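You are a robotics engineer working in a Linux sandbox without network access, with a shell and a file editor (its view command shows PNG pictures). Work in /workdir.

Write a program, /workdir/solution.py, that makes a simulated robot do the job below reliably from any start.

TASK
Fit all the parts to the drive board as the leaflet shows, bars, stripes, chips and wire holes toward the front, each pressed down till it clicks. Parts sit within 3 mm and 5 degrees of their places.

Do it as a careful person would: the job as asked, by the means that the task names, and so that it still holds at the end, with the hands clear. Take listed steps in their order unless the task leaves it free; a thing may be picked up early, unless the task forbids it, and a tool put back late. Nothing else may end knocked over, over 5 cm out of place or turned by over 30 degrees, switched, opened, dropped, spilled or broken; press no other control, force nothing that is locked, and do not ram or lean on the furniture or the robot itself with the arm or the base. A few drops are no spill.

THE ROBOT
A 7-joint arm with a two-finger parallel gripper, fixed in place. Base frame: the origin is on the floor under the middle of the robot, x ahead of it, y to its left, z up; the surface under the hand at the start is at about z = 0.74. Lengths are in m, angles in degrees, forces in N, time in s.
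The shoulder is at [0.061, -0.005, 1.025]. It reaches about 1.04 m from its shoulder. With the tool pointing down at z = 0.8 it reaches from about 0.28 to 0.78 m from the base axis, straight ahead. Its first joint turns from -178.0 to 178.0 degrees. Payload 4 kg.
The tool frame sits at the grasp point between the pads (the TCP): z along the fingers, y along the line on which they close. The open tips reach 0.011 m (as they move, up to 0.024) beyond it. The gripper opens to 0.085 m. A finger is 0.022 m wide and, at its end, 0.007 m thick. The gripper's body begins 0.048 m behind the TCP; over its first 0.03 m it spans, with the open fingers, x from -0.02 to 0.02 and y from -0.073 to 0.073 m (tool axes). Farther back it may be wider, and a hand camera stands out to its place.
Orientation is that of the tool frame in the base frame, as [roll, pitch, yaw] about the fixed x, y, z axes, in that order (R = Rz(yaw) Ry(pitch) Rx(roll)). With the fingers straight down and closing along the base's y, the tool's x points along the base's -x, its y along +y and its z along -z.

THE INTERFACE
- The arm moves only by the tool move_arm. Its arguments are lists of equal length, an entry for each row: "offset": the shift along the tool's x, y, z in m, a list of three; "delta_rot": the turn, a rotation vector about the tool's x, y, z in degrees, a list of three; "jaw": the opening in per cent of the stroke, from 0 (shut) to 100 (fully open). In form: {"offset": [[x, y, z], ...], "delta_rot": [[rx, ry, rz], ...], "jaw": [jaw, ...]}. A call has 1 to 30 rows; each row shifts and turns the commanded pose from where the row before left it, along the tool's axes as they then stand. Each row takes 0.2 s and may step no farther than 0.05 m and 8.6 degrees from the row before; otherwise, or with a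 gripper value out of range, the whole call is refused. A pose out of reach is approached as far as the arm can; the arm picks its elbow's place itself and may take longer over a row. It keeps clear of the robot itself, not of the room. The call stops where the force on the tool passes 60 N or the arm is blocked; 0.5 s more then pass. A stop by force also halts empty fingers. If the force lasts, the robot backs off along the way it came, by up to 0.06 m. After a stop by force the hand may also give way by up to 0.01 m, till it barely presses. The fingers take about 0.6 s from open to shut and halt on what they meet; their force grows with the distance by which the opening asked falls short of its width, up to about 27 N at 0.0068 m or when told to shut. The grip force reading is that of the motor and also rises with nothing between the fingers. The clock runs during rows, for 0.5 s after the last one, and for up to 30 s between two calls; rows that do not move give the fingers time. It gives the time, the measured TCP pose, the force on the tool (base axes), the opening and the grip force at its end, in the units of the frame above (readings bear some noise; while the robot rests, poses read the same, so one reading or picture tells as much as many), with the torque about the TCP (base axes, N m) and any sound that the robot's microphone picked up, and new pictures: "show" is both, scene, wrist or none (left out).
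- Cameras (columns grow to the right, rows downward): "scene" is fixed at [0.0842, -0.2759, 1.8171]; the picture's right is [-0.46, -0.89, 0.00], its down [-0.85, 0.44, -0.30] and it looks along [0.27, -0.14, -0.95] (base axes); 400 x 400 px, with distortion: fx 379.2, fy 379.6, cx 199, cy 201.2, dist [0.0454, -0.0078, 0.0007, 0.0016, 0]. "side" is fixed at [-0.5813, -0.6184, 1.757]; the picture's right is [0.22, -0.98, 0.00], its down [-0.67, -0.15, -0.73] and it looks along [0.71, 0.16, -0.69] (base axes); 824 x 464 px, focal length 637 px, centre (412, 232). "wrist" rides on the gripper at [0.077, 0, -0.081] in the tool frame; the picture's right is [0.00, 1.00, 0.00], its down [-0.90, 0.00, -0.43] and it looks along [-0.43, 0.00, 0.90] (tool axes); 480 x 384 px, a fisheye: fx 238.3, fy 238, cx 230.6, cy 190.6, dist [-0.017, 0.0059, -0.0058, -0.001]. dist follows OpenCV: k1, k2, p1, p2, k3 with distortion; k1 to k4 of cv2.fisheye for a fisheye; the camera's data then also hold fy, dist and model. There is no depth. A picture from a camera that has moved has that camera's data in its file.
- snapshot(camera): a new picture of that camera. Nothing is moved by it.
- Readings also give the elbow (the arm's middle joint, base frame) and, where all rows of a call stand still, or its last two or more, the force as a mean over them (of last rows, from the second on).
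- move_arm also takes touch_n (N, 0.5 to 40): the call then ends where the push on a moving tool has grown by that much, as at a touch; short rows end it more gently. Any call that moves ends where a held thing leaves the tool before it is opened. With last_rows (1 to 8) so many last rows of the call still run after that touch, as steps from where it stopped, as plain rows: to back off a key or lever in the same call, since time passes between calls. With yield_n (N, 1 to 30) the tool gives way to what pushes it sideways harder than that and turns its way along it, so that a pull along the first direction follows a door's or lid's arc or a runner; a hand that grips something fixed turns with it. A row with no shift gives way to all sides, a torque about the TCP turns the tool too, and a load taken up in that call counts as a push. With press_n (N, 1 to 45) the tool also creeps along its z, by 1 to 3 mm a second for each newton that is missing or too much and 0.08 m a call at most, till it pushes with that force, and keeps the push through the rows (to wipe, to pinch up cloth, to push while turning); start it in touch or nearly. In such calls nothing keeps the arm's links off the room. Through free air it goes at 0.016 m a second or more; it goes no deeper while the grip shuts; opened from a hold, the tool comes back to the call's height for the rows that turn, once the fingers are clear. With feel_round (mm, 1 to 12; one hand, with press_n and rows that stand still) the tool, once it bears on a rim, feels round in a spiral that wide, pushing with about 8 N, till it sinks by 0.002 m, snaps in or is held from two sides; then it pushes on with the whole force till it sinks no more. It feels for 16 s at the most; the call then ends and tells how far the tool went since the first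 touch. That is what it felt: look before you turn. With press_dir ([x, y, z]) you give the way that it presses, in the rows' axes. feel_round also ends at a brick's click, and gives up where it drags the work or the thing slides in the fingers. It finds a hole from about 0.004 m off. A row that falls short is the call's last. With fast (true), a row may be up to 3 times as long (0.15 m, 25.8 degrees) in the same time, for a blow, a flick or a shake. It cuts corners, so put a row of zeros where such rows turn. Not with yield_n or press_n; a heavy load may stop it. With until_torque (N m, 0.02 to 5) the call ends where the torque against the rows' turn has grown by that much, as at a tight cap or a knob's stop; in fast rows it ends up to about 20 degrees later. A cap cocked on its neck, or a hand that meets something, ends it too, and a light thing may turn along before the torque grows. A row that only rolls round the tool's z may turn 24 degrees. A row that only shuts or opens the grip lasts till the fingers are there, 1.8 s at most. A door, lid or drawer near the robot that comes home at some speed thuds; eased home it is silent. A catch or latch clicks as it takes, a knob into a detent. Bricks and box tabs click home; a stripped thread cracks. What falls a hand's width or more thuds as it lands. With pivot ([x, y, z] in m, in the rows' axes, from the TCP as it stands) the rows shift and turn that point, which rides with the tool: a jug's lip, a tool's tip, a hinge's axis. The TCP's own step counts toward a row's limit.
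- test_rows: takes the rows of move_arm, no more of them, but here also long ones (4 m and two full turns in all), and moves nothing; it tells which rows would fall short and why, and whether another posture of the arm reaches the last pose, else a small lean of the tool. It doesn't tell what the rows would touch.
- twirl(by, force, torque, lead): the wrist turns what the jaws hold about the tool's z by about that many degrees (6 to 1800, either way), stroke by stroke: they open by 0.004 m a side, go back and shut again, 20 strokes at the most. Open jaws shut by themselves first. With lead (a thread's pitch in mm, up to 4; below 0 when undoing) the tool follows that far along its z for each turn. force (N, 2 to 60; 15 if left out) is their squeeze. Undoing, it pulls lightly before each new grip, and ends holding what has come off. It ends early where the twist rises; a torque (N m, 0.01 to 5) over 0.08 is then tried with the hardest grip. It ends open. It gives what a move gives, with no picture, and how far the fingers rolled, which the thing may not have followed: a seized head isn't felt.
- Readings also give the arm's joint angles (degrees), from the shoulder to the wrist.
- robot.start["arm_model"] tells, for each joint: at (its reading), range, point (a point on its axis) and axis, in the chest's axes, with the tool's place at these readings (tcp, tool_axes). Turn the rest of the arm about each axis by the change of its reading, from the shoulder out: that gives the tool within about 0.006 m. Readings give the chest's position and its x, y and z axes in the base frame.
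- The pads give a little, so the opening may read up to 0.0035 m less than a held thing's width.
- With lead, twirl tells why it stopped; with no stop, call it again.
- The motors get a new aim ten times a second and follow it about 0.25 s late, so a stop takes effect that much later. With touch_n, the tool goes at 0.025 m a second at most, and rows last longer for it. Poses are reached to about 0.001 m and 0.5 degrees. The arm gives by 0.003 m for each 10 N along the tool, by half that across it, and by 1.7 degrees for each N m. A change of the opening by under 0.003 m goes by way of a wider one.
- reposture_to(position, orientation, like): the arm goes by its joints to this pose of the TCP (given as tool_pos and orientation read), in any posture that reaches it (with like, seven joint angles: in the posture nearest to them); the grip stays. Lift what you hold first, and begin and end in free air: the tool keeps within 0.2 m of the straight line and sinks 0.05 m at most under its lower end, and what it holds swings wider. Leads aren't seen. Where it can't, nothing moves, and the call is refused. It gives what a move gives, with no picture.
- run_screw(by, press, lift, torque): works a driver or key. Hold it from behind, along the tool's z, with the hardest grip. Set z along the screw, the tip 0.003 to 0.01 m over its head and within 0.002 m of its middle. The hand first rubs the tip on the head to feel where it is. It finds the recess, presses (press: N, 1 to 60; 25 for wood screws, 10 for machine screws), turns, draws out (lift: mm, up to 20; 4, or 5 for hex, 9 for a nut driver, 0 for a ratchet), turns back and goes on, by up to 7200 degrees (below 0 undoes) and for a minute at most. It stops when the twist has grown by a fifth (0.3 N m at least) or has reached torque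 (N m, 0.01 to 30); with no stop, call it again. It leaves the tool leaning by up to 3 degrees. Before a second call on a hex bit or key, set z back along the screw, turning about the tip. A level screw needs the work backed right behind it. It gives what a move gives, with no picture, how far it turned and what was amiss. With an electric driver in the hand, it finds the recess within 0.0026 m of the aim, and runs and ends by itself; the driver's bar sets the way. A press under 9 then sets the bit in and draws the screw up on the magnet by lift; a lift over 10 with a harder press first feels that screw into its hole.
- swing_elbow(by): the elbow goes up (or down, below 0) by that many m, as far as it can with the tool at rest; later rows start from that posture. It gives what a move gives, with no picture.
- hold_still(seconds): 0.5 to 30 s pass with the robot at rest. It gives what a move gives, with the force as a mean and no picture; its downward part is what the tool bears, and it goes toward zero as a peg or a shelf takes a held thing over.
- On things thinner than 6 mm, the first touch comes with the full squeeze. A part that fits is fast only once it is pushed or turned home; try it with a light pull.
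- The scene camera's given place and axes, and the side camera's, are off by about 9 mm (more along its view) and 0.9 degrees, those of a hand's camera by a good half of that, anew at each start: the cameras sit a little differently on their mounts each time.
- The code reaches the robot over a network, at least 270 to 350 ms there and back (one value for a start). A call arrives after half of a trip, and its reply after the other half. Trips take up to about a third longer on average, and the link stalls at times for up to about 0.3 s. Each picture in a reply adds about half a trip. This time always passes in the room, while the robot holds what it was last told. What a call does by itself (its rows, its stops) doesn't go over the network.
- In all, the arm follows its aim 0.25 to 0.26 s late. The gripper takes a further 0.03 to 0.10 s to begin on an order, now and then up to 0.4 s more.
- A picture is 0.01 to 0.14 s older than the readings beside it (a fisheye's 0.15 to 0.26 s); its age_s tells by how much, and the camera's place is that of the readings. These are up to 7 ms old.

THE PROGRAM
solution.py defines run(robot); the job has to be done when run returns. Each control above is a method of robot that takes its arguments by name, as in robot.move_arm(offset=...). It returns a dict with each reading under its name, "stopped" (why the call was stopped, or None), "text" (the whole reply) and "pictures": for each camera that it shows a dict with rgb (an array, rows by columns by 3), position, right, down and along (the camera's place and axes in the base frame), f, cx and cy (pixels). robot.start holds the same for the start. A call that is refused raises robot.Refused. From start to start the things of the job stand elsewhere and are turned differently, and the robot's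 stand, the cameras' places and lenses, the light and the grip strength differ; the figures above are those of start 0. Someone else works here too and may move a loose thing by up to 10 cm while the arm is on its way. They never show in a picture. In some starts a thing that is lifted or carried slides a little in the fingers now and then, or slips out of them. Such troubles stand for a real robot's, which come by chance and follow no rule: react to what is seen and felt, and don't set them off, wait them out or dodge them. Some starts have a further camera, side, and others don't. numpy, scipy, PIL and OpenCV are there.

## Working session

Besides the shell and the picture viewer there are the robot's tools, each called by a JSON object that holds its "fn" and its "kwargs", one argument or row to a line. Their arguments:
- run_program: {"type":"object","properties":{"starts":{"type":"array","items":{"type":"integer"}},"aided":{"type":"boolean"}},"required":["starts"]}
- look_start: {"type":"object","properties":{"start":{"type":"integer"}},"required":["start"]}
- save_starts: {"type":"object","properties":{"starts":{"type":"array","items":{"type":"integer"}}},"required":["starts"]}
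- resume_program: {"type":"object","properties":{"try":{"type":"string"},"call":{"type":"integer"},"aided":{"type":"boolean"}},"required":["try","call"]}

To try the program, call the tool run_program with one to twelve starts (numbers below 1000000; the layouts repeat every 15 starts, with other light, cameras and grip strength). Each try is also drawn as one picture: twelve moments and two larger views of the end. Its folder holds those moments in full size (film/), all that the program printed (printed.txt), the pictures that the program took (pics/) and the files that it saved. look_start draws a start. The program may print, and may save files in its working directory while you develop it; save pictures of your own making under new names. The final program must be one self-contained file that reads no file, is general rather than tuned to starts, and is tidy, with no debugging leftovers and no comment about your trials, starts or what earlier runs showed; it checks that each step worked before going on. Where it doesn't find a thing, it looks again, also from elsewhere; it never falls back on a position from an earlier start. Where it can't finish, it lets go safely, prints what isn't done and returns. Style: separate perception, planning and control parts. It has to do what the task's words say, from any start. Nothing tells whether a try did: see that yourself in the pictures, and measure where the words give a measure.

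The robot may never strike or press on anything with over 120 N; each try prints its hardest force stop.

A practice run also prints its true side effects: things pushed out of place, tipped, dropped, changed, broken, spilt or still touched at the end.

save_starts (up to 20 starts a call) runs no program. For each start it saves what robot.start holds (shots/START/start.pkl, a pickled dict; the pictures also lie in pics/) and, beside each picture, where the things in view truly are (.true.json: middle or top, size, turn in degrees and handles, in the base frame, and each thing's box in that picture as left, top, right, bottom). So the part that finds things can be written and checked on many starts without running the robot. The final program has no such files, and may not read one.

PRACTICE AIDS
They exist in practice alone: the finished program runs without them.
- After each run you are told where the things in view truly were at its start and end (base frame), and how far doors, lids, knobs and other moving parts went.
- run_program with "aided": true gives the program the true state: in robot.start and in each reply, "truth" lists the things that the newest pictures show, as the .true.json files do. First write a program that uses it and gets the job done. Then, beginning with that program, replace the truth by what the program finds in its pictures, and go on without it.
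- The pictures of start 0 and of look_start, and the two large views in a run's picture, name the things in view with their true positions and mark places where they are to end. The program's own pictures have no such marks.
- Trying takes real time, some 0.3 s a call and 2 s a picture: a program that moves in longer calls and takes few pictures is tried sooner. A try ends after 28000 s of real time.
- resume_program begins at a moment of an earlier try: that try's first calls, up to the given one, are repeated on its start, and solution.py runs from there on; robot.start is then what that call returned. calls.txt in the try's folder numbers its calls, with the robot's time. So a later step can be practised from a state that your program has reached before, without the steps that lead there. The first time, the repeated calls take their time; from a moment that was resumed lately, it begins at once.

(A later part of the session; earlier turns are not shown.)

```bash
cd /workdir && cat dev/src/00_head* dev/src/10_geometry* dev/src/20_catalogue*
```

```text
"""Fits the nineteen parts of the drive board in the order of its leaflet.

The file has five sections: geometry, the catalogue of things, perception,
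planning and control. Poses are 4 x 4 matrices in the base frame, lengths are
in metres (in the catalogue in millimetres) and angles are in degrees.
"""
import functools
import itertools
from dataclasses import dataclass, field

import cv2
import numpy as np
from scipy import ndimage
from scipy.spatial.transform import Rotation


# =============================================================================
# Geometry
# =============================================================================

MM = 0.001
X, Y, Z = np.eye(3)


def unit(v):
    v = np.asarray(v, float)
    return v / (np.linalg.norm(v, axis=-1, keepdims=True) + 1e-12)


def turn(axis, degrees):
    return Rotation.from_rotvec(unit(axis) * np.radians(degrees)).as_matrix()


def rotvec(matrix):
    return Rotation.from_matrix(matrix).as_rotvec(degrees=True)


def frame(rotation=None, origin=(0, 0, 0)):
    pose = np.eye(4)
    if rotation is not None:
        pose[:3, :3] = rotation
    pose[:3, 3] = origin
    return pose


def inverse(pose):
    return frame(pose[:3, :3].T, -pose[:3, 3] @ pose[:3, :3])


def carry(pose, points):
    """The points, given in the pose's own axes, in the outer frame."""
    return np.asarray(points) @ pose[:3, :3].T + pose[:3, 3]


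def shifted(pose, by):
    return frame(pose[:3, :3], pose[:3, 3] + by)


def nudged(pose, twist, about):
    """The pose moved by a twist (shift, rotation vector in radians) about a point."""
    rotation = Rotation.from_rotvec(twist[3:]).as_matrix()
    return frame(rotation @ pose[:3, :3], about + rotation @ (pose[:3, 3] - about) + twist[:3])


def between(start, end, share):
    rotation = Rotation.from_rotvec(share * rotvec(start[:3, :3].T @ end[:3, :3]), degrees=True)
    return frame(start[:3, :3] @ rotation.as_matrix(), start[:3, 3] + share * (end[:3, 3] - start[:3, 3]))


def apart(a, b):
    """The distance and the angle between two poses."""
    return np.linalg.norm(a[:3, 3] - b[:3, 3]), np.linalg.norm(rotvec(a[:3, :3].T @ b[:3, :3]))


def heading(v):
    return np.degrees(np.arctan2(v[1], v[0]))


def angle_between(a, b):
    return np.degrees(np.arccos(np.clip(unit(a) @ unit(b), -1, 1)))


def sphere_points(count):
    index = np.arange(count) + 0.5
    z = 1 - 2 * index / count
    around = np.pi * (1 + 5 ** 0.5) * index
    return np.stack([np.sqrt(1 - z * z) * np.cos(around), np.sqrt(1 - z * z) * np.sin(around), z], 1)


class Solid:
    """A convex prism of one material.

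    A mark is a solid of which only one face counts. A black or white mark is told by
    its contrast with what is round it rather than by its colour.
    """

    def __init__(self, outline, low, high, material, axis=2, smooth=False, mark=None):
        self.material, self.smooth, self.mark = material, smooth, mark
        self.contrast = 0 if mark is None else {"black": 1, "white": -1}.get(material, 0)
        count = len(outline)
        rings = [np.roll(np.c_[outline, np.full(count, level)], axis + 1, 1) * MM for level in (low, high)]
        self.corners = np.vstack(rings)
        self.centre = self.corners.mean(0)
        self.radius = np.linalg.norm(self.corners - self.centre, axis=1).max()
        ring = np.arange(count)
        after = (ring + 1) % count
        self.faces = [[i, j, j + count, i + count] for i, j in zip(ring, after)]
        self.faces += [list(ring[::-1]), list(ring + count)]
        first = np.array([self.corners[face[:3]] for face in self.faces])
        self.normals = unit(np.cross(first[:, 1] - first[:, 0], first[:, 2] - first[:, 1]) / MM ** 2)
        self.offsets = np.sum(self.normals * first[:, 0], 1)
        self.edges = [(i, j, i, count, False) for i, j in zip(ring, after)]
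        self.edges += [(i + count, j + count, i, count + 1, False) for i, j in zip(ring, after)]
        self.edges += [(j, j + count, i, j, smooth) for i, j in zip(ring, after)]

    def depth_inside(self, points):
        return -(points @ self.normals.T - self.offsets).max(-1)

    def entry(self, origins, directions, shrink=0.0):
        """How far each ray runs till it enters (infinity for a miss), and by which face."""
        slope = directions @ self.normals.T
        room = self.offsets - shrink - origins @ self.normals.T
        reach = room / np.where(np.abs(slope) < 1e-9, 1e-9, slope)
        inward = np.where(slope <= -1e-9, reach, -np.inf)
        near = inward.max(-1)
        far = np.where(slope <= -1e-9, np.inf, reach).min(-1)
        return np.where((near < far) & (far > 0), near, np.inf), inward.argmax(-1)


def span(size):
    return (-size / 2, size / 2) if np.isscalar(size) else size


def box(x, y, z, material, at=(0, 0), mark=None):
    """A box from ranges (low, high), or from sizes about the middle."""
    (x0, x1), (y0, y1) = np.add(span(x), at[0]), np.add(span(y), at[1])
    return Solid([(x0, y0), (x1, y0), (x1, y1), (x0, y1)], *span(z), material, mark=mark)


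def rod(radius, along, material, at=(0, 0), axis=2, sides=24, mark=None):
    around = (np.arange(sides) + 0.5) * 2 * np.pi / sides
    outline = radius * np.stack([np.cos(around), np.sin(around)], 1) + at
    return Solid(outline, *span(along), material, axis, smooth=True, mark=mark)


class Shape:
    """A rigid thing made of solids, with points along its edges and on its faces."""

    def __init__(self, solids, spacing=1.5):
        self.solids = solids
        self.bodies = [solid for solid in solids if solid.mark is None]
        self.corners = np.vstack([solid.corners for solid in self.bodies])
        self.low, self.high = self.corners.min(0), self.corners.max(0)
        self.middle = (self.low + self.high) / 2
        self.radius = np.linalg.norm(self.corners - self.middle, axis=1).max()
        self.centres = np.array([solid.centre for solid in self.bodies])
        self.reaches = np.array([solid.radius for solid in self.bodies]) + MM
        self.materials = sorted({solid.material for solid in solids})
        self.spacing = spacing * MM
        self.contrasts = np.array([solid.contrast for solid in solids])

    def blocks(self, points, toward, shrink=0.1 * MM):
        """Whether the shape stands in the rays that start at the points."""
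        points, toward = np.broadcast_arrays(points, toward)
        hidden = np.zeros(points.shape[:-1], bool)
        lines = self.centres - points[..., None, :]
        ahead = np.maximum(np.einsum("...sk,...k->...s", lines, toward), 0)
        near = np.einsum("...sk,...sk->...s", lines, lines) - ahead ** 2 < self.reaches ** 2
        for index in np.flatnonzero(near.reshape(-1, len(self.bodies)).any(0)):
            rays = near[..., index]
            hidden[rays] |= np.isfinite(self.bodies[index].entry(points[rays], toward[rays], shrink)[0])
        return hidden

    def cast(self, origin, directions):
        """The distance to the first solid on each ray, that solid's index and its normal."""
        distance = np.full(len(directions), np.inf)
        index = np.full(len(directions), -1)
        normal = np.zeros((len(directions), 3))
        for number, solid in enumerate(self.solids):
            centre = solid.centre - origin
            near = np.flatnonzero(centre @ centre - (directions @ centre) ** 2 < solid.radius ** 2)
            if not len(near):
                continue
            reach, face = solid.entry(origin, directions[near])
            first = (reach < distance[near]) & (reach > 0)
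            near = near[first]
            distance[near], index[near], normal[near] = reach[first], number, solid.normals[face[first]]
        return distance, index, normal

    def edges(self):
        """Points on the edges: place, direction, the two faces' normals, smoothness, solid."""
        rows = []
        for number, solid in enumerate(self.solids):
            for i, j, a, b, smooth in solid.edges:
                normals = solid.normals[[a, b]]
                if solid.mark is not None and (normals @ solid.mark).max() < 0.9:
                    continue
                start, line = solid.corners[i], solid.corners[j] - solid.corners[i]
                length = np.linalg.norm(line)
                if length < 1.2 * MM:
                    continue
                margin = 0 if solid.smooth and not smooth else min(0.7 * MM / length, 0.4)
                count = max(1, round(length * (1 - 2 * margin) / self.spacing))
                for share in margin + (1 - 2 * margin) * (np.arange(count) + 0.5) / count:
                    rows.append((start + share * line, line / length, *normals, smooth, number))
        return [np.array(column) for column in zip(*rows)]

    def surface(self, spacing):
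        """Points on the outer faces: place, normal, area and index of the material."""
        rows, solids = [], [solid for solid in self.solids if not solid.contrast]
        for solid in solids:
            for face, normal in zip(solid.faces, solid.normals):
                if solid.mark is not None and normal @ solid.mark < 0.9:
                    continue
                points, area = face_points(solid.corners[face], spacing)
                free = np.ones(len(points), bool)
                for other in solids:
                    if other is not solid:
                        free &= other.depth_inside(points + normal * 0.02 * MM) < 0
                rows += [(point, normal, area, self.materials.index(solid.material)) for point in points[free]]
        return [np.array(column) for column in zip(*rows)]


def face_points(corners, spacing):
    """Evenly spread points on a rectangle or a regular polygon, and the area of each."""
    if len(corners) == 4:
        u, v = corners[1] - corners[0], corners[3] - corners[0]
        counts = [max(1, round(np.linalg.norm(side) / spacing)) for side in (u, v)]
        a, b = np.meshgrid(*[(np.arange(count) + 0.5) / count for count in counts])
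        points = corners[0] + a.reshape(-1, 1) * u + b.reshape(-1, 1) * v
        return points, np.linalg.norm(np.cross(u, v)) / len(points)
    centre = corners.mean(0)
    u = corners[0] - centre
    v = np.cross(unit(np.cross(u, corners[1] - centre)), u)
    area = np.pi * u @ u
    count = max(1, round(area / spacing ** 2))
    index = np.arange(count)
    radius, around = np.sqrt((index + 0.5 * (count > 1)) / count), index * 2.39996
    return centre + np.outer(radius * np.cos(around), u) + np.outer(radius * np.sin(around), v), area / count



# =============================================================================
# Catalogue: the parts, the board, the leaflet's order and the hand
# =============================================================================
# A part's origin is the middle of its body's underside, its front is -y and
# its pins point along -z. The board's origin is on the bench under its middle.

BENCH = 0.74


def on_top(x, y, level, material, at=(0, 0)):
    return box(x, y, (level - 0.05, level + 0.05), material, at, mark=Z)


def on_front(x, level, z, material, at=0):
    return box(x, (level - 0.05, level + 0.05), z, material, (at, 0), mark=-Y)


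@dataclass(eq=False)
class Kind:
    """A kind of part. Its first solid is its body, which looks alike in so many turns about z."""
    name: str
    solids: list
    symmetric: bool = False
    stands: bool = True
    alike: int = 2

    def __post_init__(self):
        self.shape = Shape(self.solids)
        self.pin_length, self.height = -self.shape.low[2], self.shape.high[2]
        self.hub = self.shape.middle if self.name == "heat sink" else self.solids[0].centre
        self.material = self.solids[0].material

    def twins(self, pose):
        """The poses, upright and upside down, in which the body fills the same room."""
        yaws = np.arange(0, 180 if self.symmetric else 360, 360 / self.alike)
        rolls = (0, 90, 180, 270) if self.name == "heat sink" else (0, 180)
        rotations = [turn(X, roll) @ turn(Z, yaw) for roll in rolls for yaw in yaws]
        return [pose @ frame(rotation, self.hub - rotation @ self.hub) for rotation in rotations]


ALONG_X, ALONG_Y, ROUND = (4, 0.8), (0.8, 4), (1.6, 1.6)
FILM_PINS = [((x, 0), ROUND) for x in (-12, 12)]
FUSE_PINS = [((x, 0), (8, 1)) for x in (-8, 8)]
RELAY_PINS = [((-6, -5.5), ALONG_X), ((6, -5.5), ALONG_X), ((-6, 5.5), ALONG_X), ((6, 5.5), ALONG_Y)]
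INDUCTOR_PINS = [((x, y), ROUND) for x in (-11, 11) for y in (-6, 6)]
MODULE_PINS = [((x, y), ALONG_X if y < 0 else ALONG_Y) for x in (-12, 12) for y in (-6, 6)]
CAN_PINS = [((-5, 0), ALONG_Y), ((5, 0), ALONG_X)]
TRANSFORMER_PINS = [(at, ROUND) for at in ((-15, -12), (15, -12), (-9, 12), (9, 12))]


def pins(layout, length=7):
    return [box(*size, (-length, 0), "metal", at) for at, size in layout]


def fuse(colour):
    return Kind(f"{colour} fuse", [box(28.2, 8.2, (0, 22), colour), *pins(FUSE_PINS, 11)], symmetric=True, stands=False)


def connector(ways):
    solids = [box(7.62 * ways + 1.8, 15, (0, 16), "green"), box(7.62 * ways - 3, 6.8, (-8, 0), "green")]
    for x in 7.62 * (np.arange(ways) - (ways - 1) / 2):
        solids += [on_front(4.5, -7.5, (4, 9.8), "black", x), on_top(3, 3, 16, "white", (x, 0))]
    return Kind(f"{ways}-way connector", solids)


def card(colour, material):
    solids = [box(40, 1.6, (3.5, 40), material), box(40, 7, (0, 3.5), "black"), box(36, 1.6, (-7, 0), "metal"),
              box((-14, 2), (-2.6, -0.8), (8.7, 24.5), "black"), box((5.6, 16.4), (-3.6, -0.8), (11.5, 16.5), "metal")]
    return Kind(f"{colour} card", solids, stands=False)


def heat_sink():
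    solids = [box(40, 28, (0, 4), "metal")]
    solids += [box(1.6, 28, (4, 23), "metal", (x, 0)) for x in np.linspace(-19.2, 19.2, 7)]
    solids += [box(1.6, 28, (-5, 0), "metal", (x, 0)) for x in (-19.2, 19.2)]
    solids += [box(36.8, 1.6, (-5, 0), "metal", (0, y)) for y in (-13.2, 13.2)]
    return Kind("heat sink", solids, symmetric=True)


FILM = Kind("film capacitor", [box(32, 15, (0, 24), "yellow"), *pins(FILM_PINS)], symmetric=True, stands=False)
RELAY = Kind("relay", [box(22, 22, (0, 24), "black"), on_top(19, 19, 24, "print"),
                       on_top(18, 3, 24.05, "white", (0, -7.6)), *pins(RELAY_PINS)], alike=4)
INDUCTOR = Kind("ring inductor", [rod(14.2, 11, "copper", (17.3, 0), axis=1), box(32, 20, (0, 3), "black"),
                                  *pins(INDUCTOR_PINS)], symmetric=True)
MODULE = Kind("power module", [box(36, 24, (0, 18), "beige"), on_top(30, 3, 18, "black", (0, -8.5)),
                               *pins(MODULE_PINS)])
CAN = Kind("round capacitor", [rod(12.5, (0, 40), "brown"), rod(9.7, (39.95, 40.05), "metal", mark=Z),
                               box(10, (-12.3, -9.5), (0.5, 40.1), "white"), on_front(10, -12.55, (1, 39), "white"),
                               *pins(CAN_PINS)], stands=False, alike=36)
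TRANSFORMER = Kind("transformer", [box(42.4, 36.6, (0, 23), "navy"), box(31, 25, (23, 31.2), "navy"),
                                   on_top(31, 25, 31.2, "label"), on_top(26, 3, 31.25, "black", (0, -8.6)),
                                   *pins(TRANSFORMER_PINS)])


@dataclass(eq=False)
class Seat:
    """Where the leaflet puts a part, with the size and colour of the socket under it."""
    kind: Kind
    at: tuple
    socket: tuple = None
    material: str = "white"
    holes: list = ()

    @property
    def pose(self):
        return frame(None, np.multiply(self.at, MM))

    def solids(self):
        if self.socket is None:
            return []
        place, top = self.at[:2], self.at[2]
        holes = [on_top(*np.add(size, 1), top, "black", np.add(place, at)) for at, size in self.holes]
        return [box(*self.socket, (26.4, top), self.material, place), *holes]


LEAFLET_ORDER = [
    *[Seat(FILM, (x, 0, 33.8), (34.4, 17.4), "white", FILM_PINS) for x in (18, 62)],
    *[Seat(fuse(colour), (x, -54, 37.7), (33, 12.8), "black", FUSE_PINS)
      for colour, x in (("red", 18), ("blue", 60), ("orange", 102))],
    *[Seat(connector(ways), (x, -54, 34.7), (7.62 * ways + 3.4, 14.9), "green", [((0, 0), (7.62 * ways - 4.5, 6.6))])
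      for ways, x in ((3, -110), (2, -72), (4, -30))],
    *[Seat(RELAY, (x, -4, 33.8), (24.4, 24.4), "white", RELAY_PINS) for x in (-108, -68, -28)],
    Seat(card("red", "maroon"), (108, 12, 33.8), (41.6, 8.9), "black"),
    Seat(card("purple", "purple"), (108, -19, 33.8), (41.6, 8.9), "black"),
    Seat(INDUCTOR, (-44, 52, 33.8), (34.4, 22.4), "white", INDUCTOR_PINS),
    Seat(MODULE, (102, 55, 33.8), (36.4, 24.4), "white", MODULE_PINS),
    Seat(heat_sink(), (102, 55, 51.8)),
    *[Seat(CAN, (x, 52, 33.8), (26.4, 26.4), "white", CAN_PINS) for x in (5, 48)],
    Seat(TRANSFORMER, (-102, 50, 33.8), (44.4, 38.4), "white", TRANSFORMER_PINS),
]

BOARD = Shape([box(304, 188, (0, 8.2), "metal"), box(267, 160, (8.2, 26.4), "laminate"),
               box((133.4, 150), 161, (8.2, 27), "metal"), box((-150, -133.4), 161, (8.2, 27), "metal"),
               *[solid for seat in LEAFLET_ORDER for solid in seat.solids()]], spacing=2.5)

TRAY_TOP, POCKET_DEPTH = 18, 11
TRAY_POCKETS = {
    "left": [(-60, 62.3, 15.6, 5.4), (0, 62.3, 29.4, 17.4), (60, 62.3, 25.1, 15.1), (-60, 0, 27.4, 3.4),
             (0, 0, 39, 3.4), (60, 0, 17.4, 16.4), (-60, -62.1, 17.4, 16.4), (0, -62.1, 25.6, 3.2),
             (60, -62.1, 28.9, 8.4)],
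    "right": [(50.2, 58.5, 33.4, 27.4), (-60, 18.3, 39, 3.4), (0, 18.3, 15.6, 5.4), (-60, -27.8, 25.6, 3.2),
              (0, -27.8, 17.4, 16.4), (60, -27.8, 27.4, 3.4), (-60, -74, 13.7, 8.4), (0, -74, 25.6, 3.2),
              (60, -74, 21.4, 8.4)],
}
TRAYS = {side: Shape([box(179.6, 195.6, (0, TRAY_TOP), "foam"),
                      *[on_top(x, y, TRAY_TOP, "black", at) for *at, x, y in pockets]], spacing=3)
         for side, pockets in TRAY_POCKETS.items()}

LEAFLET = Shape([Solid([(0, 0), (200, 0), (146, 262)], -212, 212, "clutter", axis=0)], spacing=6)


def finger_reach(opening):
    """How far the finger tips stand beyond the TCP."""
    return -0.033 + np.sqrt(0.0575 ** 2 - (opening / 2 - 0.0055) ** 2)


def link(start, end, thickness, width):
    """A bar of the hand between two points (y, z), as wide as given along x."""
    along = unit(np.subtract(end, start)) * thickness / 2
    side = np.array([-along[1], along[0]])
    start, end = start - along, end + along
    return Solid([start - side, end - side, end + side, start + side], *span(width), "black", axis=0)


@functools.lru_cache(256)
def hand_shape(opening):
    """The gripper in the tool frame; the two pads come first."""
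    half, tip = opening / 2 / MM, finger_reach(opening) / MM
    joint = np.array([half + 7.7, tip - 44.5])
    elbow = joint + (18, -6.5)
    swing = np.arctan2(joint[0] - 13.2, joint[1] + 77.5) - np.arctan2(37, 44) + np.arctan2(31.5, -4.1)
    crank = (30.6, -83.5) + 31.8 * np.array([np.sin(swing), np.cos(swing)])
    solids = [box(22, sorted((side * half, side * (half + 7.5))), (tip - 38, tip), "black") for side in (-1, 1)]
    rib = np.array([(7, -40), (15, -40), (12, -10), (7, -7.5)]) + (half, tip)
    root = np.array([13.2, -77.5])
    for mirror in ((-1, 1), (1, 1)):
        solids += [Solid((rib * mirror)[::mirror[0]], -7, 7, "black", axis=0),
                   link(joint * mirror, elbow * mirror, 12, 27),
                   link(root * mirror, joint * mirror, 12, 28),
                   link(root * mirror, (0.33 * root + 0.67 * joint) * mirror, 13, 39),
                   link(crank * mirror, elbow * mirror, 13, 27)]
    solids += [box(64, 85, (-100, -59), "black"), rod(39, (-150, -70), "black", sides=12)]
    return Shape(solids)
```

```bash
cd /workdir && cat dev/src/30_views* dev/src/35_board* dev/src/40_colour* dev/src/45_furniture*
```

```text
# =============================================================================
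# Perception: pictures and edges
# =============================================================================


class View:
    """A picture with its camera; pose holds the axes right, down and along."""

    def __init__(self, picture, tool=None, opening=None):
        self.rgb = np.asarray(picture["rgb"], np.float32)
        axes = np.stack([picture["right"], picture["down"], picture["along"]], 1)
        self.given = frame(Rotation.from_matrix(axes).as_matrix(), picture["position"])
        self.pose = self.given
        self.focal = np.array([picture["f"], picture.get("fy", picture["f"])])
        self.centre = np.array([picture["cx"], picture["cy"]])
        self.dist = np.asarray(picture.get("dist", np.zeros(5)), float)
        self.fisheye = picture.get("model") == "fisheye"
        self.tool, self.opening = tool, opening
        self.gain = np.ones(3)

    @property
    def eye(self):
        return self.pose[:3, 3]

    @property
    def hand(self):
        return [] if self.tool is None else [(hand_shape(round(self.opening, 3)), self.tool)]

    def project(self, points):
        """Pixels (column, row) of points; far outside the picture for those not in front."""
        x, y, z = np.moveaxis((points - self.eye) @ self.pose[:3, :3], -1, 0)
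        k = self.dist
        if self.fisheye:
            radius = np.hypot(x, y) + 1e-12
            angle = np.arctan2(radius, z)
            a2 = np.minimum(angle, 1.3) ** 2
            scale = angle * (1 + a2 * (k[0] + a2 * (k[1] + a2 * (k[2] + a2 * k[3])))) / radius
            x, y = x * scale, y * scale
        else:
            x, y = np.clip(x / np.maximum(z, 1e-6), -2, 2), np.clip(y / np.maximum(z, 1e-6), -2, 2)
            r2 = x * x + y * y
            scale = 1 + r2 * (k[0] + r2 * (k[1] + r2 * k[4]))
            x, y = (x * scale + 2 * k[2] * x * y + k[3] * (r2 + 2 * x * x),
                    y * scale + 2 * k[3] * x * y + k[2] * (r2 + 2 * y * y))
        return np.stack([x, y], -1) * self.focal + self.centre

    def rays(self, pixels):
        matrix = np.array([[self.focal[0], 0, self.centre[0]], [0, self.focal[1], self.centre[1]], [0, 0, 1]])
        undistort = cv2.fisheye.undistortPoints if self.fisheye else cv2.undistortPoints
        flat = undistort(np.reshape(pixels, (-1, 1, 2)).astype(float), matrix, self.dist)[:, 0]
        return (unit(np.c_[flat, np.ones(len(flat))]) @ self.pose[:3, :3].T).reshape(*np.shape(pixels)[:-1], 3)

    def contains(self, pixels, margin=2):
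        rows, columns = self.rgb.shape[:2]
        inside = (pixels >= margin).all(-1) & (pixels <= np.array([columns, rows]) - 1 - margin).all(-1)
        if self.fisheye:
            inside &= np.linalg.norm((pixels - self.centre) / self.focal, axis=-1) < 1.0
        return inside

    def shows(self, points, others=()):
        """Whether points lie in the picture and neither behind the hand nor behind other things."""
        visible = self.contains(self.project(points))
        for shape, pose in [*self.hand, *others]:
            local = carry(inverse(pose), points[visible])
            toward = unit(carry(inverse(pose), self.eye) - local)
            visible[visible] = ~shape.blocks(local + 0.5 * MM * toward, toward, shrink=-0.3 * MM)
        return visible

    def sample(self, pixels, image=None, interpolation=cv2.INTER_CUBIC):
        """The picture (or another image) at pixels given as rows x columns x 2."""
        pixels = pixels.astype(np.float32)
        return cv2.remap(self.rgb if image is None else image, pixels[..., 0], pixels[..., 1],
                         interpolation, borderMode=cv2.BORDER_REPLICATE)


@dataclass
class EdgeMatches:
    """For points on a shape's edges: how far along `across` the picture has the edge."""
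    points: np.ndarray
    across: np.ndarray
    offset: np.ndarray
    pixel: np.ndarray
    strength: np.ndarray
    outline: np.ndarray = None
    index: np.ndarray = None

    def rows(self, about):
        """How each offset changes with a twist of the shape about a point."""
        return np.c_[self.across, np.cross(self.points - about, self.across)]

    def weights(self, scale, offset=None):
        """Robust weights (1 / m^2), with the scale of outliers in pixels."""
        miss = (self.offset if offset is None else offset) / self.pixel
        return self.strength / (1 + (miss / scale) ** 2) ** 2 / (0.5 * self.pixel) ** 2


def facing_edges(shape, eye):
    """The indices of the edge points seen from a place in the shape's own frame, and which are outline."""
    points, _, first, second, smooth, number = shape.edges
    toward = unit(eye - points)
    a, b = np.sum(first * toward, 1), np.sum(second * toward, 1)
    mark = np.array([np.zeros(3) if solid.mark is None else solid.mark for solid in shape.solids])[number]
    plain = ~mark.any(1)
    outline = plain & (a * b < 0)
    crease = plain & (np.minimum(a, b) > 0.2) & ~smooth
    index = np.flatnonzero(outline | crease | (np.sum(mark * toward, 1) > 0.3))
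    index = index[~shape.blocks(points[index], toward[index])]
    return index, outline[index]


def visible_edges(view, shape, pose, others=()):
    """Like facing_edges, without the points that the hand or other (shape, pose) pairs hide."""
    index, outline = facing_edges(shape, carry(inverse(pose), view.eye))
    seen = view.shows(carry(pose, shape.edges[0][index]), others)
    return index[seen], outline[seen]


def match_edges(view, shape, pose, reach, seen):
    """Looks across each visible edge, up to reach pixels, for the step in colour."""
    index, outline = seen
    points = carry(pose, shape.edges[0][index])
    along = shape.edges[1][index] @ pose[:3, :3].T
    sight = points - view.eye
    across = np.cross(along, unit(sight))
    slant = np.linalg.norm(across, axis=1)
    across = unit(across)
    outward = (shape.edges[2][index] + shape.edges[3][index]) @ pose[:3, :3].T
    across *= np.where(np.sum(across * outward, 1) < 0, -1, 1)[:, None]
    pixel = np.linalg.norm(sight, axis=1) / view.focal[0]
    if not len(index):
        return EdgeMatches(points, across, pixel, pixel, pixel, outline, index)
    step = 0.25
    steps = np.arange(-reach - 1.5, reach + 1.51, step)
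    origin = view.project(points)
    out = view.project(points + across * pixel[:, None]) - origin
    side = unit(view.project(points + along * pixel[:, None]) - origin)
    line = origin[:, None] + steps[:, None] * out[:, None]
    profile = sum(view.sample(line + k * side[:, None]) for k in (-0.8, 0, 0.8)) / 3
    change = ndimage.gaussian_filter1d(profile, 0.45 / step, axis=1, order=1, mode="nearest") / step
    grey = change.mean(-1)
    size = np.sqrt(grey ** 2 + 4 * np.mean((change - grey[..., None]) ** 2, -1))
    contrast = size / (0.035 * profile.mean(-1) + 2.5)
    peak = np.zeros(size.shape, bool)
    peak[:, 1:-1] = (size[:, 1:-1] >= size[:, :-2]) & (size[:, 1:-1] > size[:, 2:])
    peak &= (np.abs(steps) <= reach) & (grey * shape.contrasts[shape.edges[5][index], None] >= 0)
    merit = peak * np.minimum(contrast, 3) * np.exp(-(steps / reach) ** 2)
    best = np.clip(merit.argmax(1), 1, len(steps) - 2)
    row = np.arange(len(best))
    before, top, after = (size[row, best + k] for k in (-1, 0, 1))
    place = steps[best] + step * np.clip(0.5 * (before - after) / np.minimum(before - 2 * top + after, -1e-6), -1, 1)
    strength = np.clip(contrast[row, best] - 0.4, 0, 1) * (merit[row, best] > 0) * np.clip(slant * 1.3, 0, 1)
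    return EdgeMatches(points, across, place * pixel, pixel, strength, outline, index)



# =============================================================================
# Perception: the board and the hand camera's mount
# =============================================================================


def plane_grid(half_x, half_y, cell, level=0.0):
    """Points of a level plane, laid out like a picture from above."""
    x, y = np.meshgrid(np.arange(-half_x, half_x + cell / 2, cell), np.arange(half_y, -half_y - cell / 2, -cell))
    return np.stack([x, y, np.full(x.shape, level)], -1)


@functools.lru_cache
def board_pattern(cell):
    """The empty board from above, in rough colours."""
    paint = {"laminate": (70, 125, 80), "green": (55, 110, 60), "white": (200, 200, 180),
             "metal": (190, 190, 175), "black": (55, 55, 55)}
    colours = np.float32([paint[solid.material] for solid in BOARD.solids] + [(95, 120, 130)])
    grid = plane_grid(0.156, 0.096, cell, 0.03)
    eye = 5 * Z
    index = BOARD.cast(eye, unit(grid.reshape(-1, 3) - eye))[1]
    return cv2.GaussianBlur(colours[index].reshape(grid.shape), (0, 0), 0.8)


def match_board(view, middle, half, yaws, cell=3 * MM):
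    """The board pose that fits the picture best within a square, and the likeness (up to 1)."""
    pattern = board_pattern(cell)
    grid = plane_grid(half + 0.156, half + 0.096, cell, 0.03)
    best = (-1.0, None)
    for yaw in yaws:
        plane = frame(turn(Z, yaw), (*middle[:2], BENCH))
        likeness = cv2.matchTemplate(view.sample(view.project(carry(plane, grid))), pattern, cv2.TM_CCOEFF_NORMED)
        _, peak, _, (column, row) = cv2.minMaxLoc(likeness)
        if peak > best[0]:
            at = grid[row + pattern.shape[0] // 2, column + pattern.shape[1] // 2] * (1, 1, 0)
            best = (peak, plane @ frame(None, at))
    return best[1], best[0]


def locate_board(view, middle, half):
    """Searches all turns coarsely, then finely round the best."""
    pose, _ = match_board(view, middle, half, range(0, 360, 4), cell=6 * MM)
    return match_board(view, pose[:3, 3], 0.018, heading(pose[:3, 0]) + np.arange(-4, 4.1, 0.5))


def match_sockets(view, board, reach, cell=0.8 * MM):
    """Finds the white sockets' tops up to reach pixels away; each counts as two edges."""
    found = []
    for top in (solid.corners[4:] for solid in BOARD.bodies if solid.material == "white"):
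        if not view.shows(carry(board, top)).all():
            continue
        middle = carry(board, top.mean(0))
        pixel = np.linalg.norm(middle - view.eye) / view.focal[0]
        pattern = np.pad(np.ones(np.int32(np.ptp(top, axis=0)[1::-1] / cell + 0.5), np.float32), 5)
        half = (np.array(pattern.shape[::-1]) - 1 + 2 * round(reach * pixel / cell)) * cell / 2
        grid = carry(board, top.mean(0) + plane_grid(*half, cell))
        likeness = cv2.matchTemplate(view.sample(view.project(grid)).min(-1), pattern, cv2.TM_CCOEFF_NORMED)
        _, peak, _, (column, row) = cv2.minMaxLoc(likeness)
        shift = grid[row:row + pattern.shape[0], column:column + pattern.shape[1]].mean((0, 1)) - middle
        first = unit(np.cross(middle - view.eye, board[:3, 0]))
        for across in (first, unit(np.cross(middle - view.eye, first))):
            found.append((middle, across, across @ shift, pixel, np.clip(3 * peak - 1, 0, 1)))
    columns = [np.array(column) for column in zip(*found)] or [np.zeros((0, 3))] * 2 + [np.zeros(0)] * 3
    return EdgeMatches(*columns)


def match_board_edges(view, board, reach, others=()):
    return match_edges(view, BOARD, board, reach, visible_edges(view, BOARD, board, others))


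def solve_edges(blocks, stiffness, pull, reach):
    """Robust least squares over (matches, rows) blocks, with a spring on each unknown."""
    change = np.zeros(len(stiffness))
    for scale in (reach, reach / 2, reach / 3):
        normal, right = np.diag(stiffness), stiffness * pull
        for matches, rows in blocks:
            weighted = rows.T * matches.weights(max(scale, 0.6), matches.offset - rows @ change)
            normal, right = normal + weighted @ rows, right + weighted @ matches.offset
        change = np.linalg.solve(normal, right)
    return change


def edge_share(matches):
    """The share of the edge points that the pictures confirm."""
    found = [each.strength * (np.abs(each.offset) < 0.8 * each.pixel) for each in matches]
    return np.concatenate(found).sum() / (sum(map(len, found)) + 10)


def calibrate(views, board, mount):
    """Fits the board's pose and the camera's mount to the board's edges.

    The mount is the camera's true pose in its given pose. Each view may also be a little
    off by itself. Returns the two poses and the share of edges that were confirmed.
    """
    spread = [0.05, 0.05, 0.0001, 0.0001, 0.0001, 0.2] + [0.006] * 3 + [0.012] * 3
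    spread += ([0.35 * MM] * 3 + [0.001] * 3) * len(views)
    moved = np.zeros(len(spread))
    for match, reach in [(match_sockets, r) for r in (20, 10, 6)] + [(match_board_edges, r) for r in (2.5, 2, 1.5, 1.5)]:
        blocks = []
        for number, view in enumerate(views):
            own = slice(12 + 6 * number, 18 + 6 * number)
            view.pose = view.given @ mount
            view.pose = nudged(view.pose, moved[own], view.eye)
            matches = match(view, board, reach)
            rows = np.zeros((len(matches.offset), len(spread)))
            rows[:, :6], rows[:, own] = matches.rows(board[:3, 3]), -matches.rows(view.eye)
            rows[:, 6:12] = rows[:, own] @ np.kron(np.eye(2), view.pose[:3, :3])
            blocks.append((matches, rows))
        change = solve_edges(blocks, np.power(spread, -2.0), -moved, reach)
        moved += change
        board = nudged(board, change[:6], board[:3, 3])
        mount = mount @ nudged(np.eye(4), change[6:12], np.zeros(3))
    return levelled(board), mount, edge_share([matches for matches, _ in blocks])


def levelled(pose):
    """The nearest pose that stands flat on the bench."""
    return frame(turn(Z, heading(pose[:3, 0])), (*pose[:2, 3], BENCH))


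# =============================================================================
# Perception: colours
# =============================================================================
# Pictures are balanced so that the bench has its listed colour. A paint is a
# colour in full light, the deepest usual shade, the share of glare, how much
# it mirrors the bench and the tolerance of its hue.

PAINTS = {
    "bench": ((101, 126, 135), 0.45, 0.02, 0.4, 0.026),
    "foam": ((83, 89, 87), 0.4, 0.02, 0.15, 0.026),
    "laminate": ((38, 93, 57), 0.6, 0.9, 0.15, 0.035),
    "metal": ((214, 224, 206), 0.26, 0.35, 0.25, 0.037),
    "white": ((207, 213, 191), 0.35, 0.1, 0.5, 0.03),
    "beige": ((186, 202, 186), 0.27, 0.1, 0.3, 0.028),
    "black": ((47, 54, 51), 0.15, 0.3, 0.2, 0.045),
    "yellow": ((230, 207, 60), 0.25, 0.1, 0.5, 0.035),
    "red": ((172, 55, 41), 0.35, 0.6, 0.25, 0.04),
    "orange": ((209, 123, 38), 0.35, 0.3, 0.45, 0.04),
    "blue": ((46, 93, 165), 0.35, 0.4, 0.5, 0.035),
    "green": ((65, 144, 84), 0.28, 0.8, 0.2, 0.035),
    "navy": ((35, 70, 135), 0.25, 0.4, 0.25, 0.04),
    "brown": ((62, 45, 34), 0.24, 0.2, 0.35, 0.04),
    "maroon": ((105, 38, 30), 0.18, 0.7, 0.12, 0.04),
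    "purple": ((70, 50, 97), 0.17, 0.6, 0.15, 0.035),
    "wire": ((125, 80, 36), 0.3, 0.9, 0.05, 0.07),
}
BLENDS = {"copper": {"wire": 0.9, "beige": 0.05, "black": 0.05}, "print": {"black": 0.6, "metal": 0.4},
          "label": {"white": 0.8, "print": 0.2}, "anything": {}, "clutter": {}}
MATERIALS = [*PAINTS, *BLENDS]
NEUTRAL = (0.97, 1, 0.98)
TONE_LOW, TONE_STEP, TONE_BINS = np.array([2.0, -1.6, -1.6]), np.array([0.08, 0.04, 0.04]), (52, 88, 80)


def tone(rgb):
    """Brightness and two hue axes, all logarithmic."""
    level = np.log(np.maximum(rgb, 0) + 10)
    return np.stack([level.mean(-1), level[..., 0] - level[..., 1], level[..., 2] - level[..., 1]], -1)


def tone_bin(rgb):
    index = np.int32((tone(rgb) - TONE_LOW) / TONE_STEP)
    return np.ravel_multi_index(tuple(np.moveaxis(index, -1, 0)), TONE_BINS, mode="clip")


def paint_density(colour, shade, glare, mirror, tolerance):
    light, shine, tint = np.meshgrid(np.geomspace(shade, 1, 30), np.r_[0, np.geomspace(25, 200, 30)],
                                     np.linspace(0.2, 1, 6) * mirror)
    weights = np.where(shine > 0, glare / 30, 1 - glare) * np.where(light > 0.75, 1, 0.4 * light / 0.75)
    sources = ((light, colour), (shine * light, NEUTRAL), (tint, PAINTS["bench"][0]))
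    rgb = np.minimum(sum(np.multiply.outer(share, tinge) ** 2.2 for share, tinge in sources) ** (1 / 2.2), 270)
    counts = np.bincount(tone_bin(rgb).ravel(), weights.ravel() / weights.sum(), np.prod(TONE_BINS))
    spread = np.array([0.1, tolerance, tolerance]) / TONE_STEP
    return sum(share * ndimage.gaussian_filter(counts.reshape(TONE_BINS), width * spread).ravel()
               for share, width in ((0.88, 1), (0.12, 2.5)))


@functools.lru_cache
def densities():
    """For each tone and material, how much likelier the tone is than on an unknown thing."""
    table = {name: paint_density(*paint) * 20000 for name, paint in PAINTS.items()}
    for name, shares in BLENDS.items():
        table[name] = sum(share * table[paint] for paint, share in shares.items())
    table["anything"] = np.mean([table[name] for name in PAINTS if name not in ("bench", "foam")], 0) + 1
    table["clutter"] = np.max([table[name] for name in PAINTS], 0)
    return np.stack([table[name] for name in MATERIALS], 1).astype(np.float32)


def trace(eye, rays, things):
    """For each ray, the distance to the bench or the nearest (shape, pose) and the material there."""
    depth = (BENCH - eye[2]) / np.minimum(rays[:, 2], -1e-3)
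    material = np.full(len(rays), MATERIALS.index("bench"))
    for shape, pose in things:
        centre = carry(pose, shape.middle) - eye
        near = np.flatnonzero(centre @ centre - np.maximum(rays @ centre, 0) ** 2 < shape.radius ** 2)
        if len(near):
            distance, solid, _ = shape.cast(carry(inverse(pose), eye), rays[near] @ pose[:3, :3])
            first = distance < depth[near]
            depth[near[first]] = distance[first]
            material[near[first]] = np.array([MATERIALS.index(each.material) for each in shape.solids])[solid[first]]
    return depth, material


def balance(view, board, things):
    """Scales the picture's colours so that the bare bench gets its listed colour."""
    points = carry(board, plane_grid(0.52, 0.3, 0.008).reshape(-1, 3))
    points = points[view.shows(points)]
    points = points[trace(view.eye, unit(points - view.eye), things)[1] == MATERIALS.index("bench")]
    if len(points) > 30:
        colours = view.sample(view.project(points)[None])[0]
        grey = colours.sum(1)
        usual = colours[(grey >= np.percentile(grey, 40)) & (grey <= np.percentile(grey, 80))]
        view.gain = PAINTS["bench"][0] / np.median(usual, 0)


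# =============================================================================
# Perception: the trays, the leaflet and other things on the bench
# =============================================================================

MAP_HALF, MAP_CELL = (0.66, 0.42), 4 * MM


def material_map(views, board, material, level):
    """A map round the board: each view's chance that a level plane shows the material (NaN: not seen)."""
    grid = carry(board, plane_grid(*MAP_HALF, MAP_CELL, level))
    maps = []
    for view in views:
        density = densities()[tone_bin(view.sample(view.project(grid)) * view.gain)]
        own = density[..., MATERIALS.index(material)]
        seen = view.shows(grid.reshape(-1, 3)).reshape(own.shape) & (np.linalg.norm(grid - view.eye, axis=-1) < 0.55)
        maps.append(np.ma.array(own / (own + density[..., MATERIALS.index("anything")]), mask=~seen))
    return np.ma.stack(maps)


def match_rectangle(image, size, allowed, yaws):
    """The pose in the board's frame of the rectangle that is highest inside and lowest round it."""
    grid = plane_grid(*MAP_HALF, MAP_CELL)
    reach = MAP_CELL * round((np.hypot(*size) / 2 + 0.02) / MAP_CELL)
    best = (-np.inf, None)
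    for yaw in yaws:
        beyond = (np.abs(plane_grid(reach, reach, MAP_CELL) @ turn(Z, yaw))[..., :2] - np.divide(size, 2)).max(-1)
        kernel = np.clip(-beyond / MAP_CELL, -1, 1) * (np.abs(beyond) < 0.02)
        response = cv2.filter2D(np.float32(image), -1, np.float32(kernel / np.abs(kernel).sum()))
        at = np.unravel_index(np.argmax(np.where(allowed(grid[..., 0], grid[..., 1]), response, -np.inf)), image.shape)
        if response[at] > best[0]:
            best = (response[at], frame(turn(Z, yaw), grid[at]))
    return best[1]


def fit_edges(views, shape, pose, spread, reaches, others=()):
    """Fits a pose to the shape's edges; spread is how far each of its six freedoms may give."""
    moved = np.zeros(6)
    for reach in reaches:
        about = carry(pose, shape.middle)
        found = [match_edges(view, shape, pose, reach, visible_edges(view, shape, pose, others)) for view in views]
        change = solve_edges([(each, each.rows(about)) for each in found], np.power(spread, -2.0), -moved, reach)
        moved += change
        pose = nudged(pose, change, about)
    return pose, found


ON_BENCH = (0.01, 0.01, 1e-5, 1e-5, 1e-5, 0.1)


def locate_trays(views, board):
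    """The poses of the trays on the two sides of the board."""
    foam = material_map(views, board, "foam", TRAY_TOP * MM).mean(0).filled(0)
    poses = {}
    for side, sign in (("left", -1), ("right", 1)):
        size = (TRAYS[side].high - TRAYS[side].low)[:2]
        pose = board @ match_rectangle(foam, size, lambda x, y: (sign * x > 0.2) & (np.abs(y) < 0.2), range(-30, 31, 2))
        near = [view for view in views if np.linalg.norm(view.eye - pose[:3, 3]) < 0.45]
        poses[side] = levelled(fit_edges(near, TRAYS[side], pose, ON_BENCH, (4, 3, 2, 1.5))[0])
    return poses


def locate_tall_things(views, board):
    """The leaflet and whatever else covers a large stretch of the bench behind the board."""
    covered = 1 - material_map(views, board, "bench", 0).max(0).filled(1)
    size = (LEAFLET.high - LEAFLET.low)[:2]
    pose = board @ match_rectangle(covered, size, lambda x, y: (y > 0.2) & (np.abs(x) < 0.25), range(-20, 21))
    pose = levelled(fit_edges(views, LEAFLET, pose @ frame(None, -LEAFLET.middle * (1, 1, 0)), ON_BENCH, (6, 4, 3, 2))[0])
    things = [(LEAFLET, pose)]
    grid = plane_grid(*MAP_HALF, MAP_CELL)
    beside = np.abs(carry(inverse(pose) @ board, grid)[..., 0]) > size[0] / 2 + 0.1
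    blots = cv2.morphologyEx(np.uint8((covered > 0.7) & beside & (grid[..., 1] > 0.14)), cv2.MORPH_OPEN, np.ones((14, 14)))
    labels, count = ndimage.label(blots)
    for label in range(1, count + 1):
        outline = cv2.convexHull(np.float32(grid[labels == label][:, :2] / MM))[:, 0]
        things.append((Shape([Solid(cv2.approxPolyDP(outline, 4, True)[:, 0], 0, 330, "clutter")]), board))
    return things


class Terrain:
    """The height of what stands on the bench, on a millimetre grid round the board."""

    SIZE = np.int32(np.multiply(MAP_HALF, 2000)) + 1

    def __init__(self, board, heights=None):
        self.board, self.spread = board, {}
        self.heights = np.zeros(self.SIZE[::-1], np.float32) if heights is None else heights

    def adding(self, things):
        heights = self.heights.copy()
        for shape, pose in things:
            pose = inverse(self.board) @ pose
            for solid in shape.solids:
                corners = (carry(pose, solid.corners)[:, :2] + MAP_HALF) / MM
                low, high = (np.clip(np.int32(end), 0, self.SIZE) for end in (corners.min(0), corners.max(0) + 2))
                x, y = np.meshgrid(*map(np.arange, low, high))
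                starts = np.stack([x * MM - MAP_HALF[0], y * MM - MAP_HALF[1], np.ones(x.shape)], -1)
                top = 1 - solid.entry(carry(inverse(pose), starts), -pose[2, :3])[0]
                if solid.mark is None:
                    heights[y, x] = np.maximum(heights[y, x], top)
                elif shape in TRAYS.values():
                    heights[y, x] -= np.isfinite(top) * POCKET_DEPTH * MM
        return Terrain(self.board, heights)

    def clearance(self, points, margin=0):
        """How high points are over the terrain, widened by a margin in millimetres (below 0: narrowed)."""
        if margin not in self.spread:
            disc = cv2.getStructuringElement(cv2.MORPH_ELLIPSE if abs(margin) < 5 else cv2.MORPH_RECT,
                                             (2 * abs(margin) + 1,) * 2)
            self.spread[margin] = (cv2.dilate if margin > 0 else cv2.erode)(self.heights, disc)
        local = carry(np.float32(inverse(self.board)), points)
        x, y = (np.clip(np.int32((local[..., k] + MAP_HALF[k]) / MM + 0.5), 0, self.SIZE[k] - 1) for k in (0, 1))
        return local[..., 2] - self.spread[margin][y, x]
```

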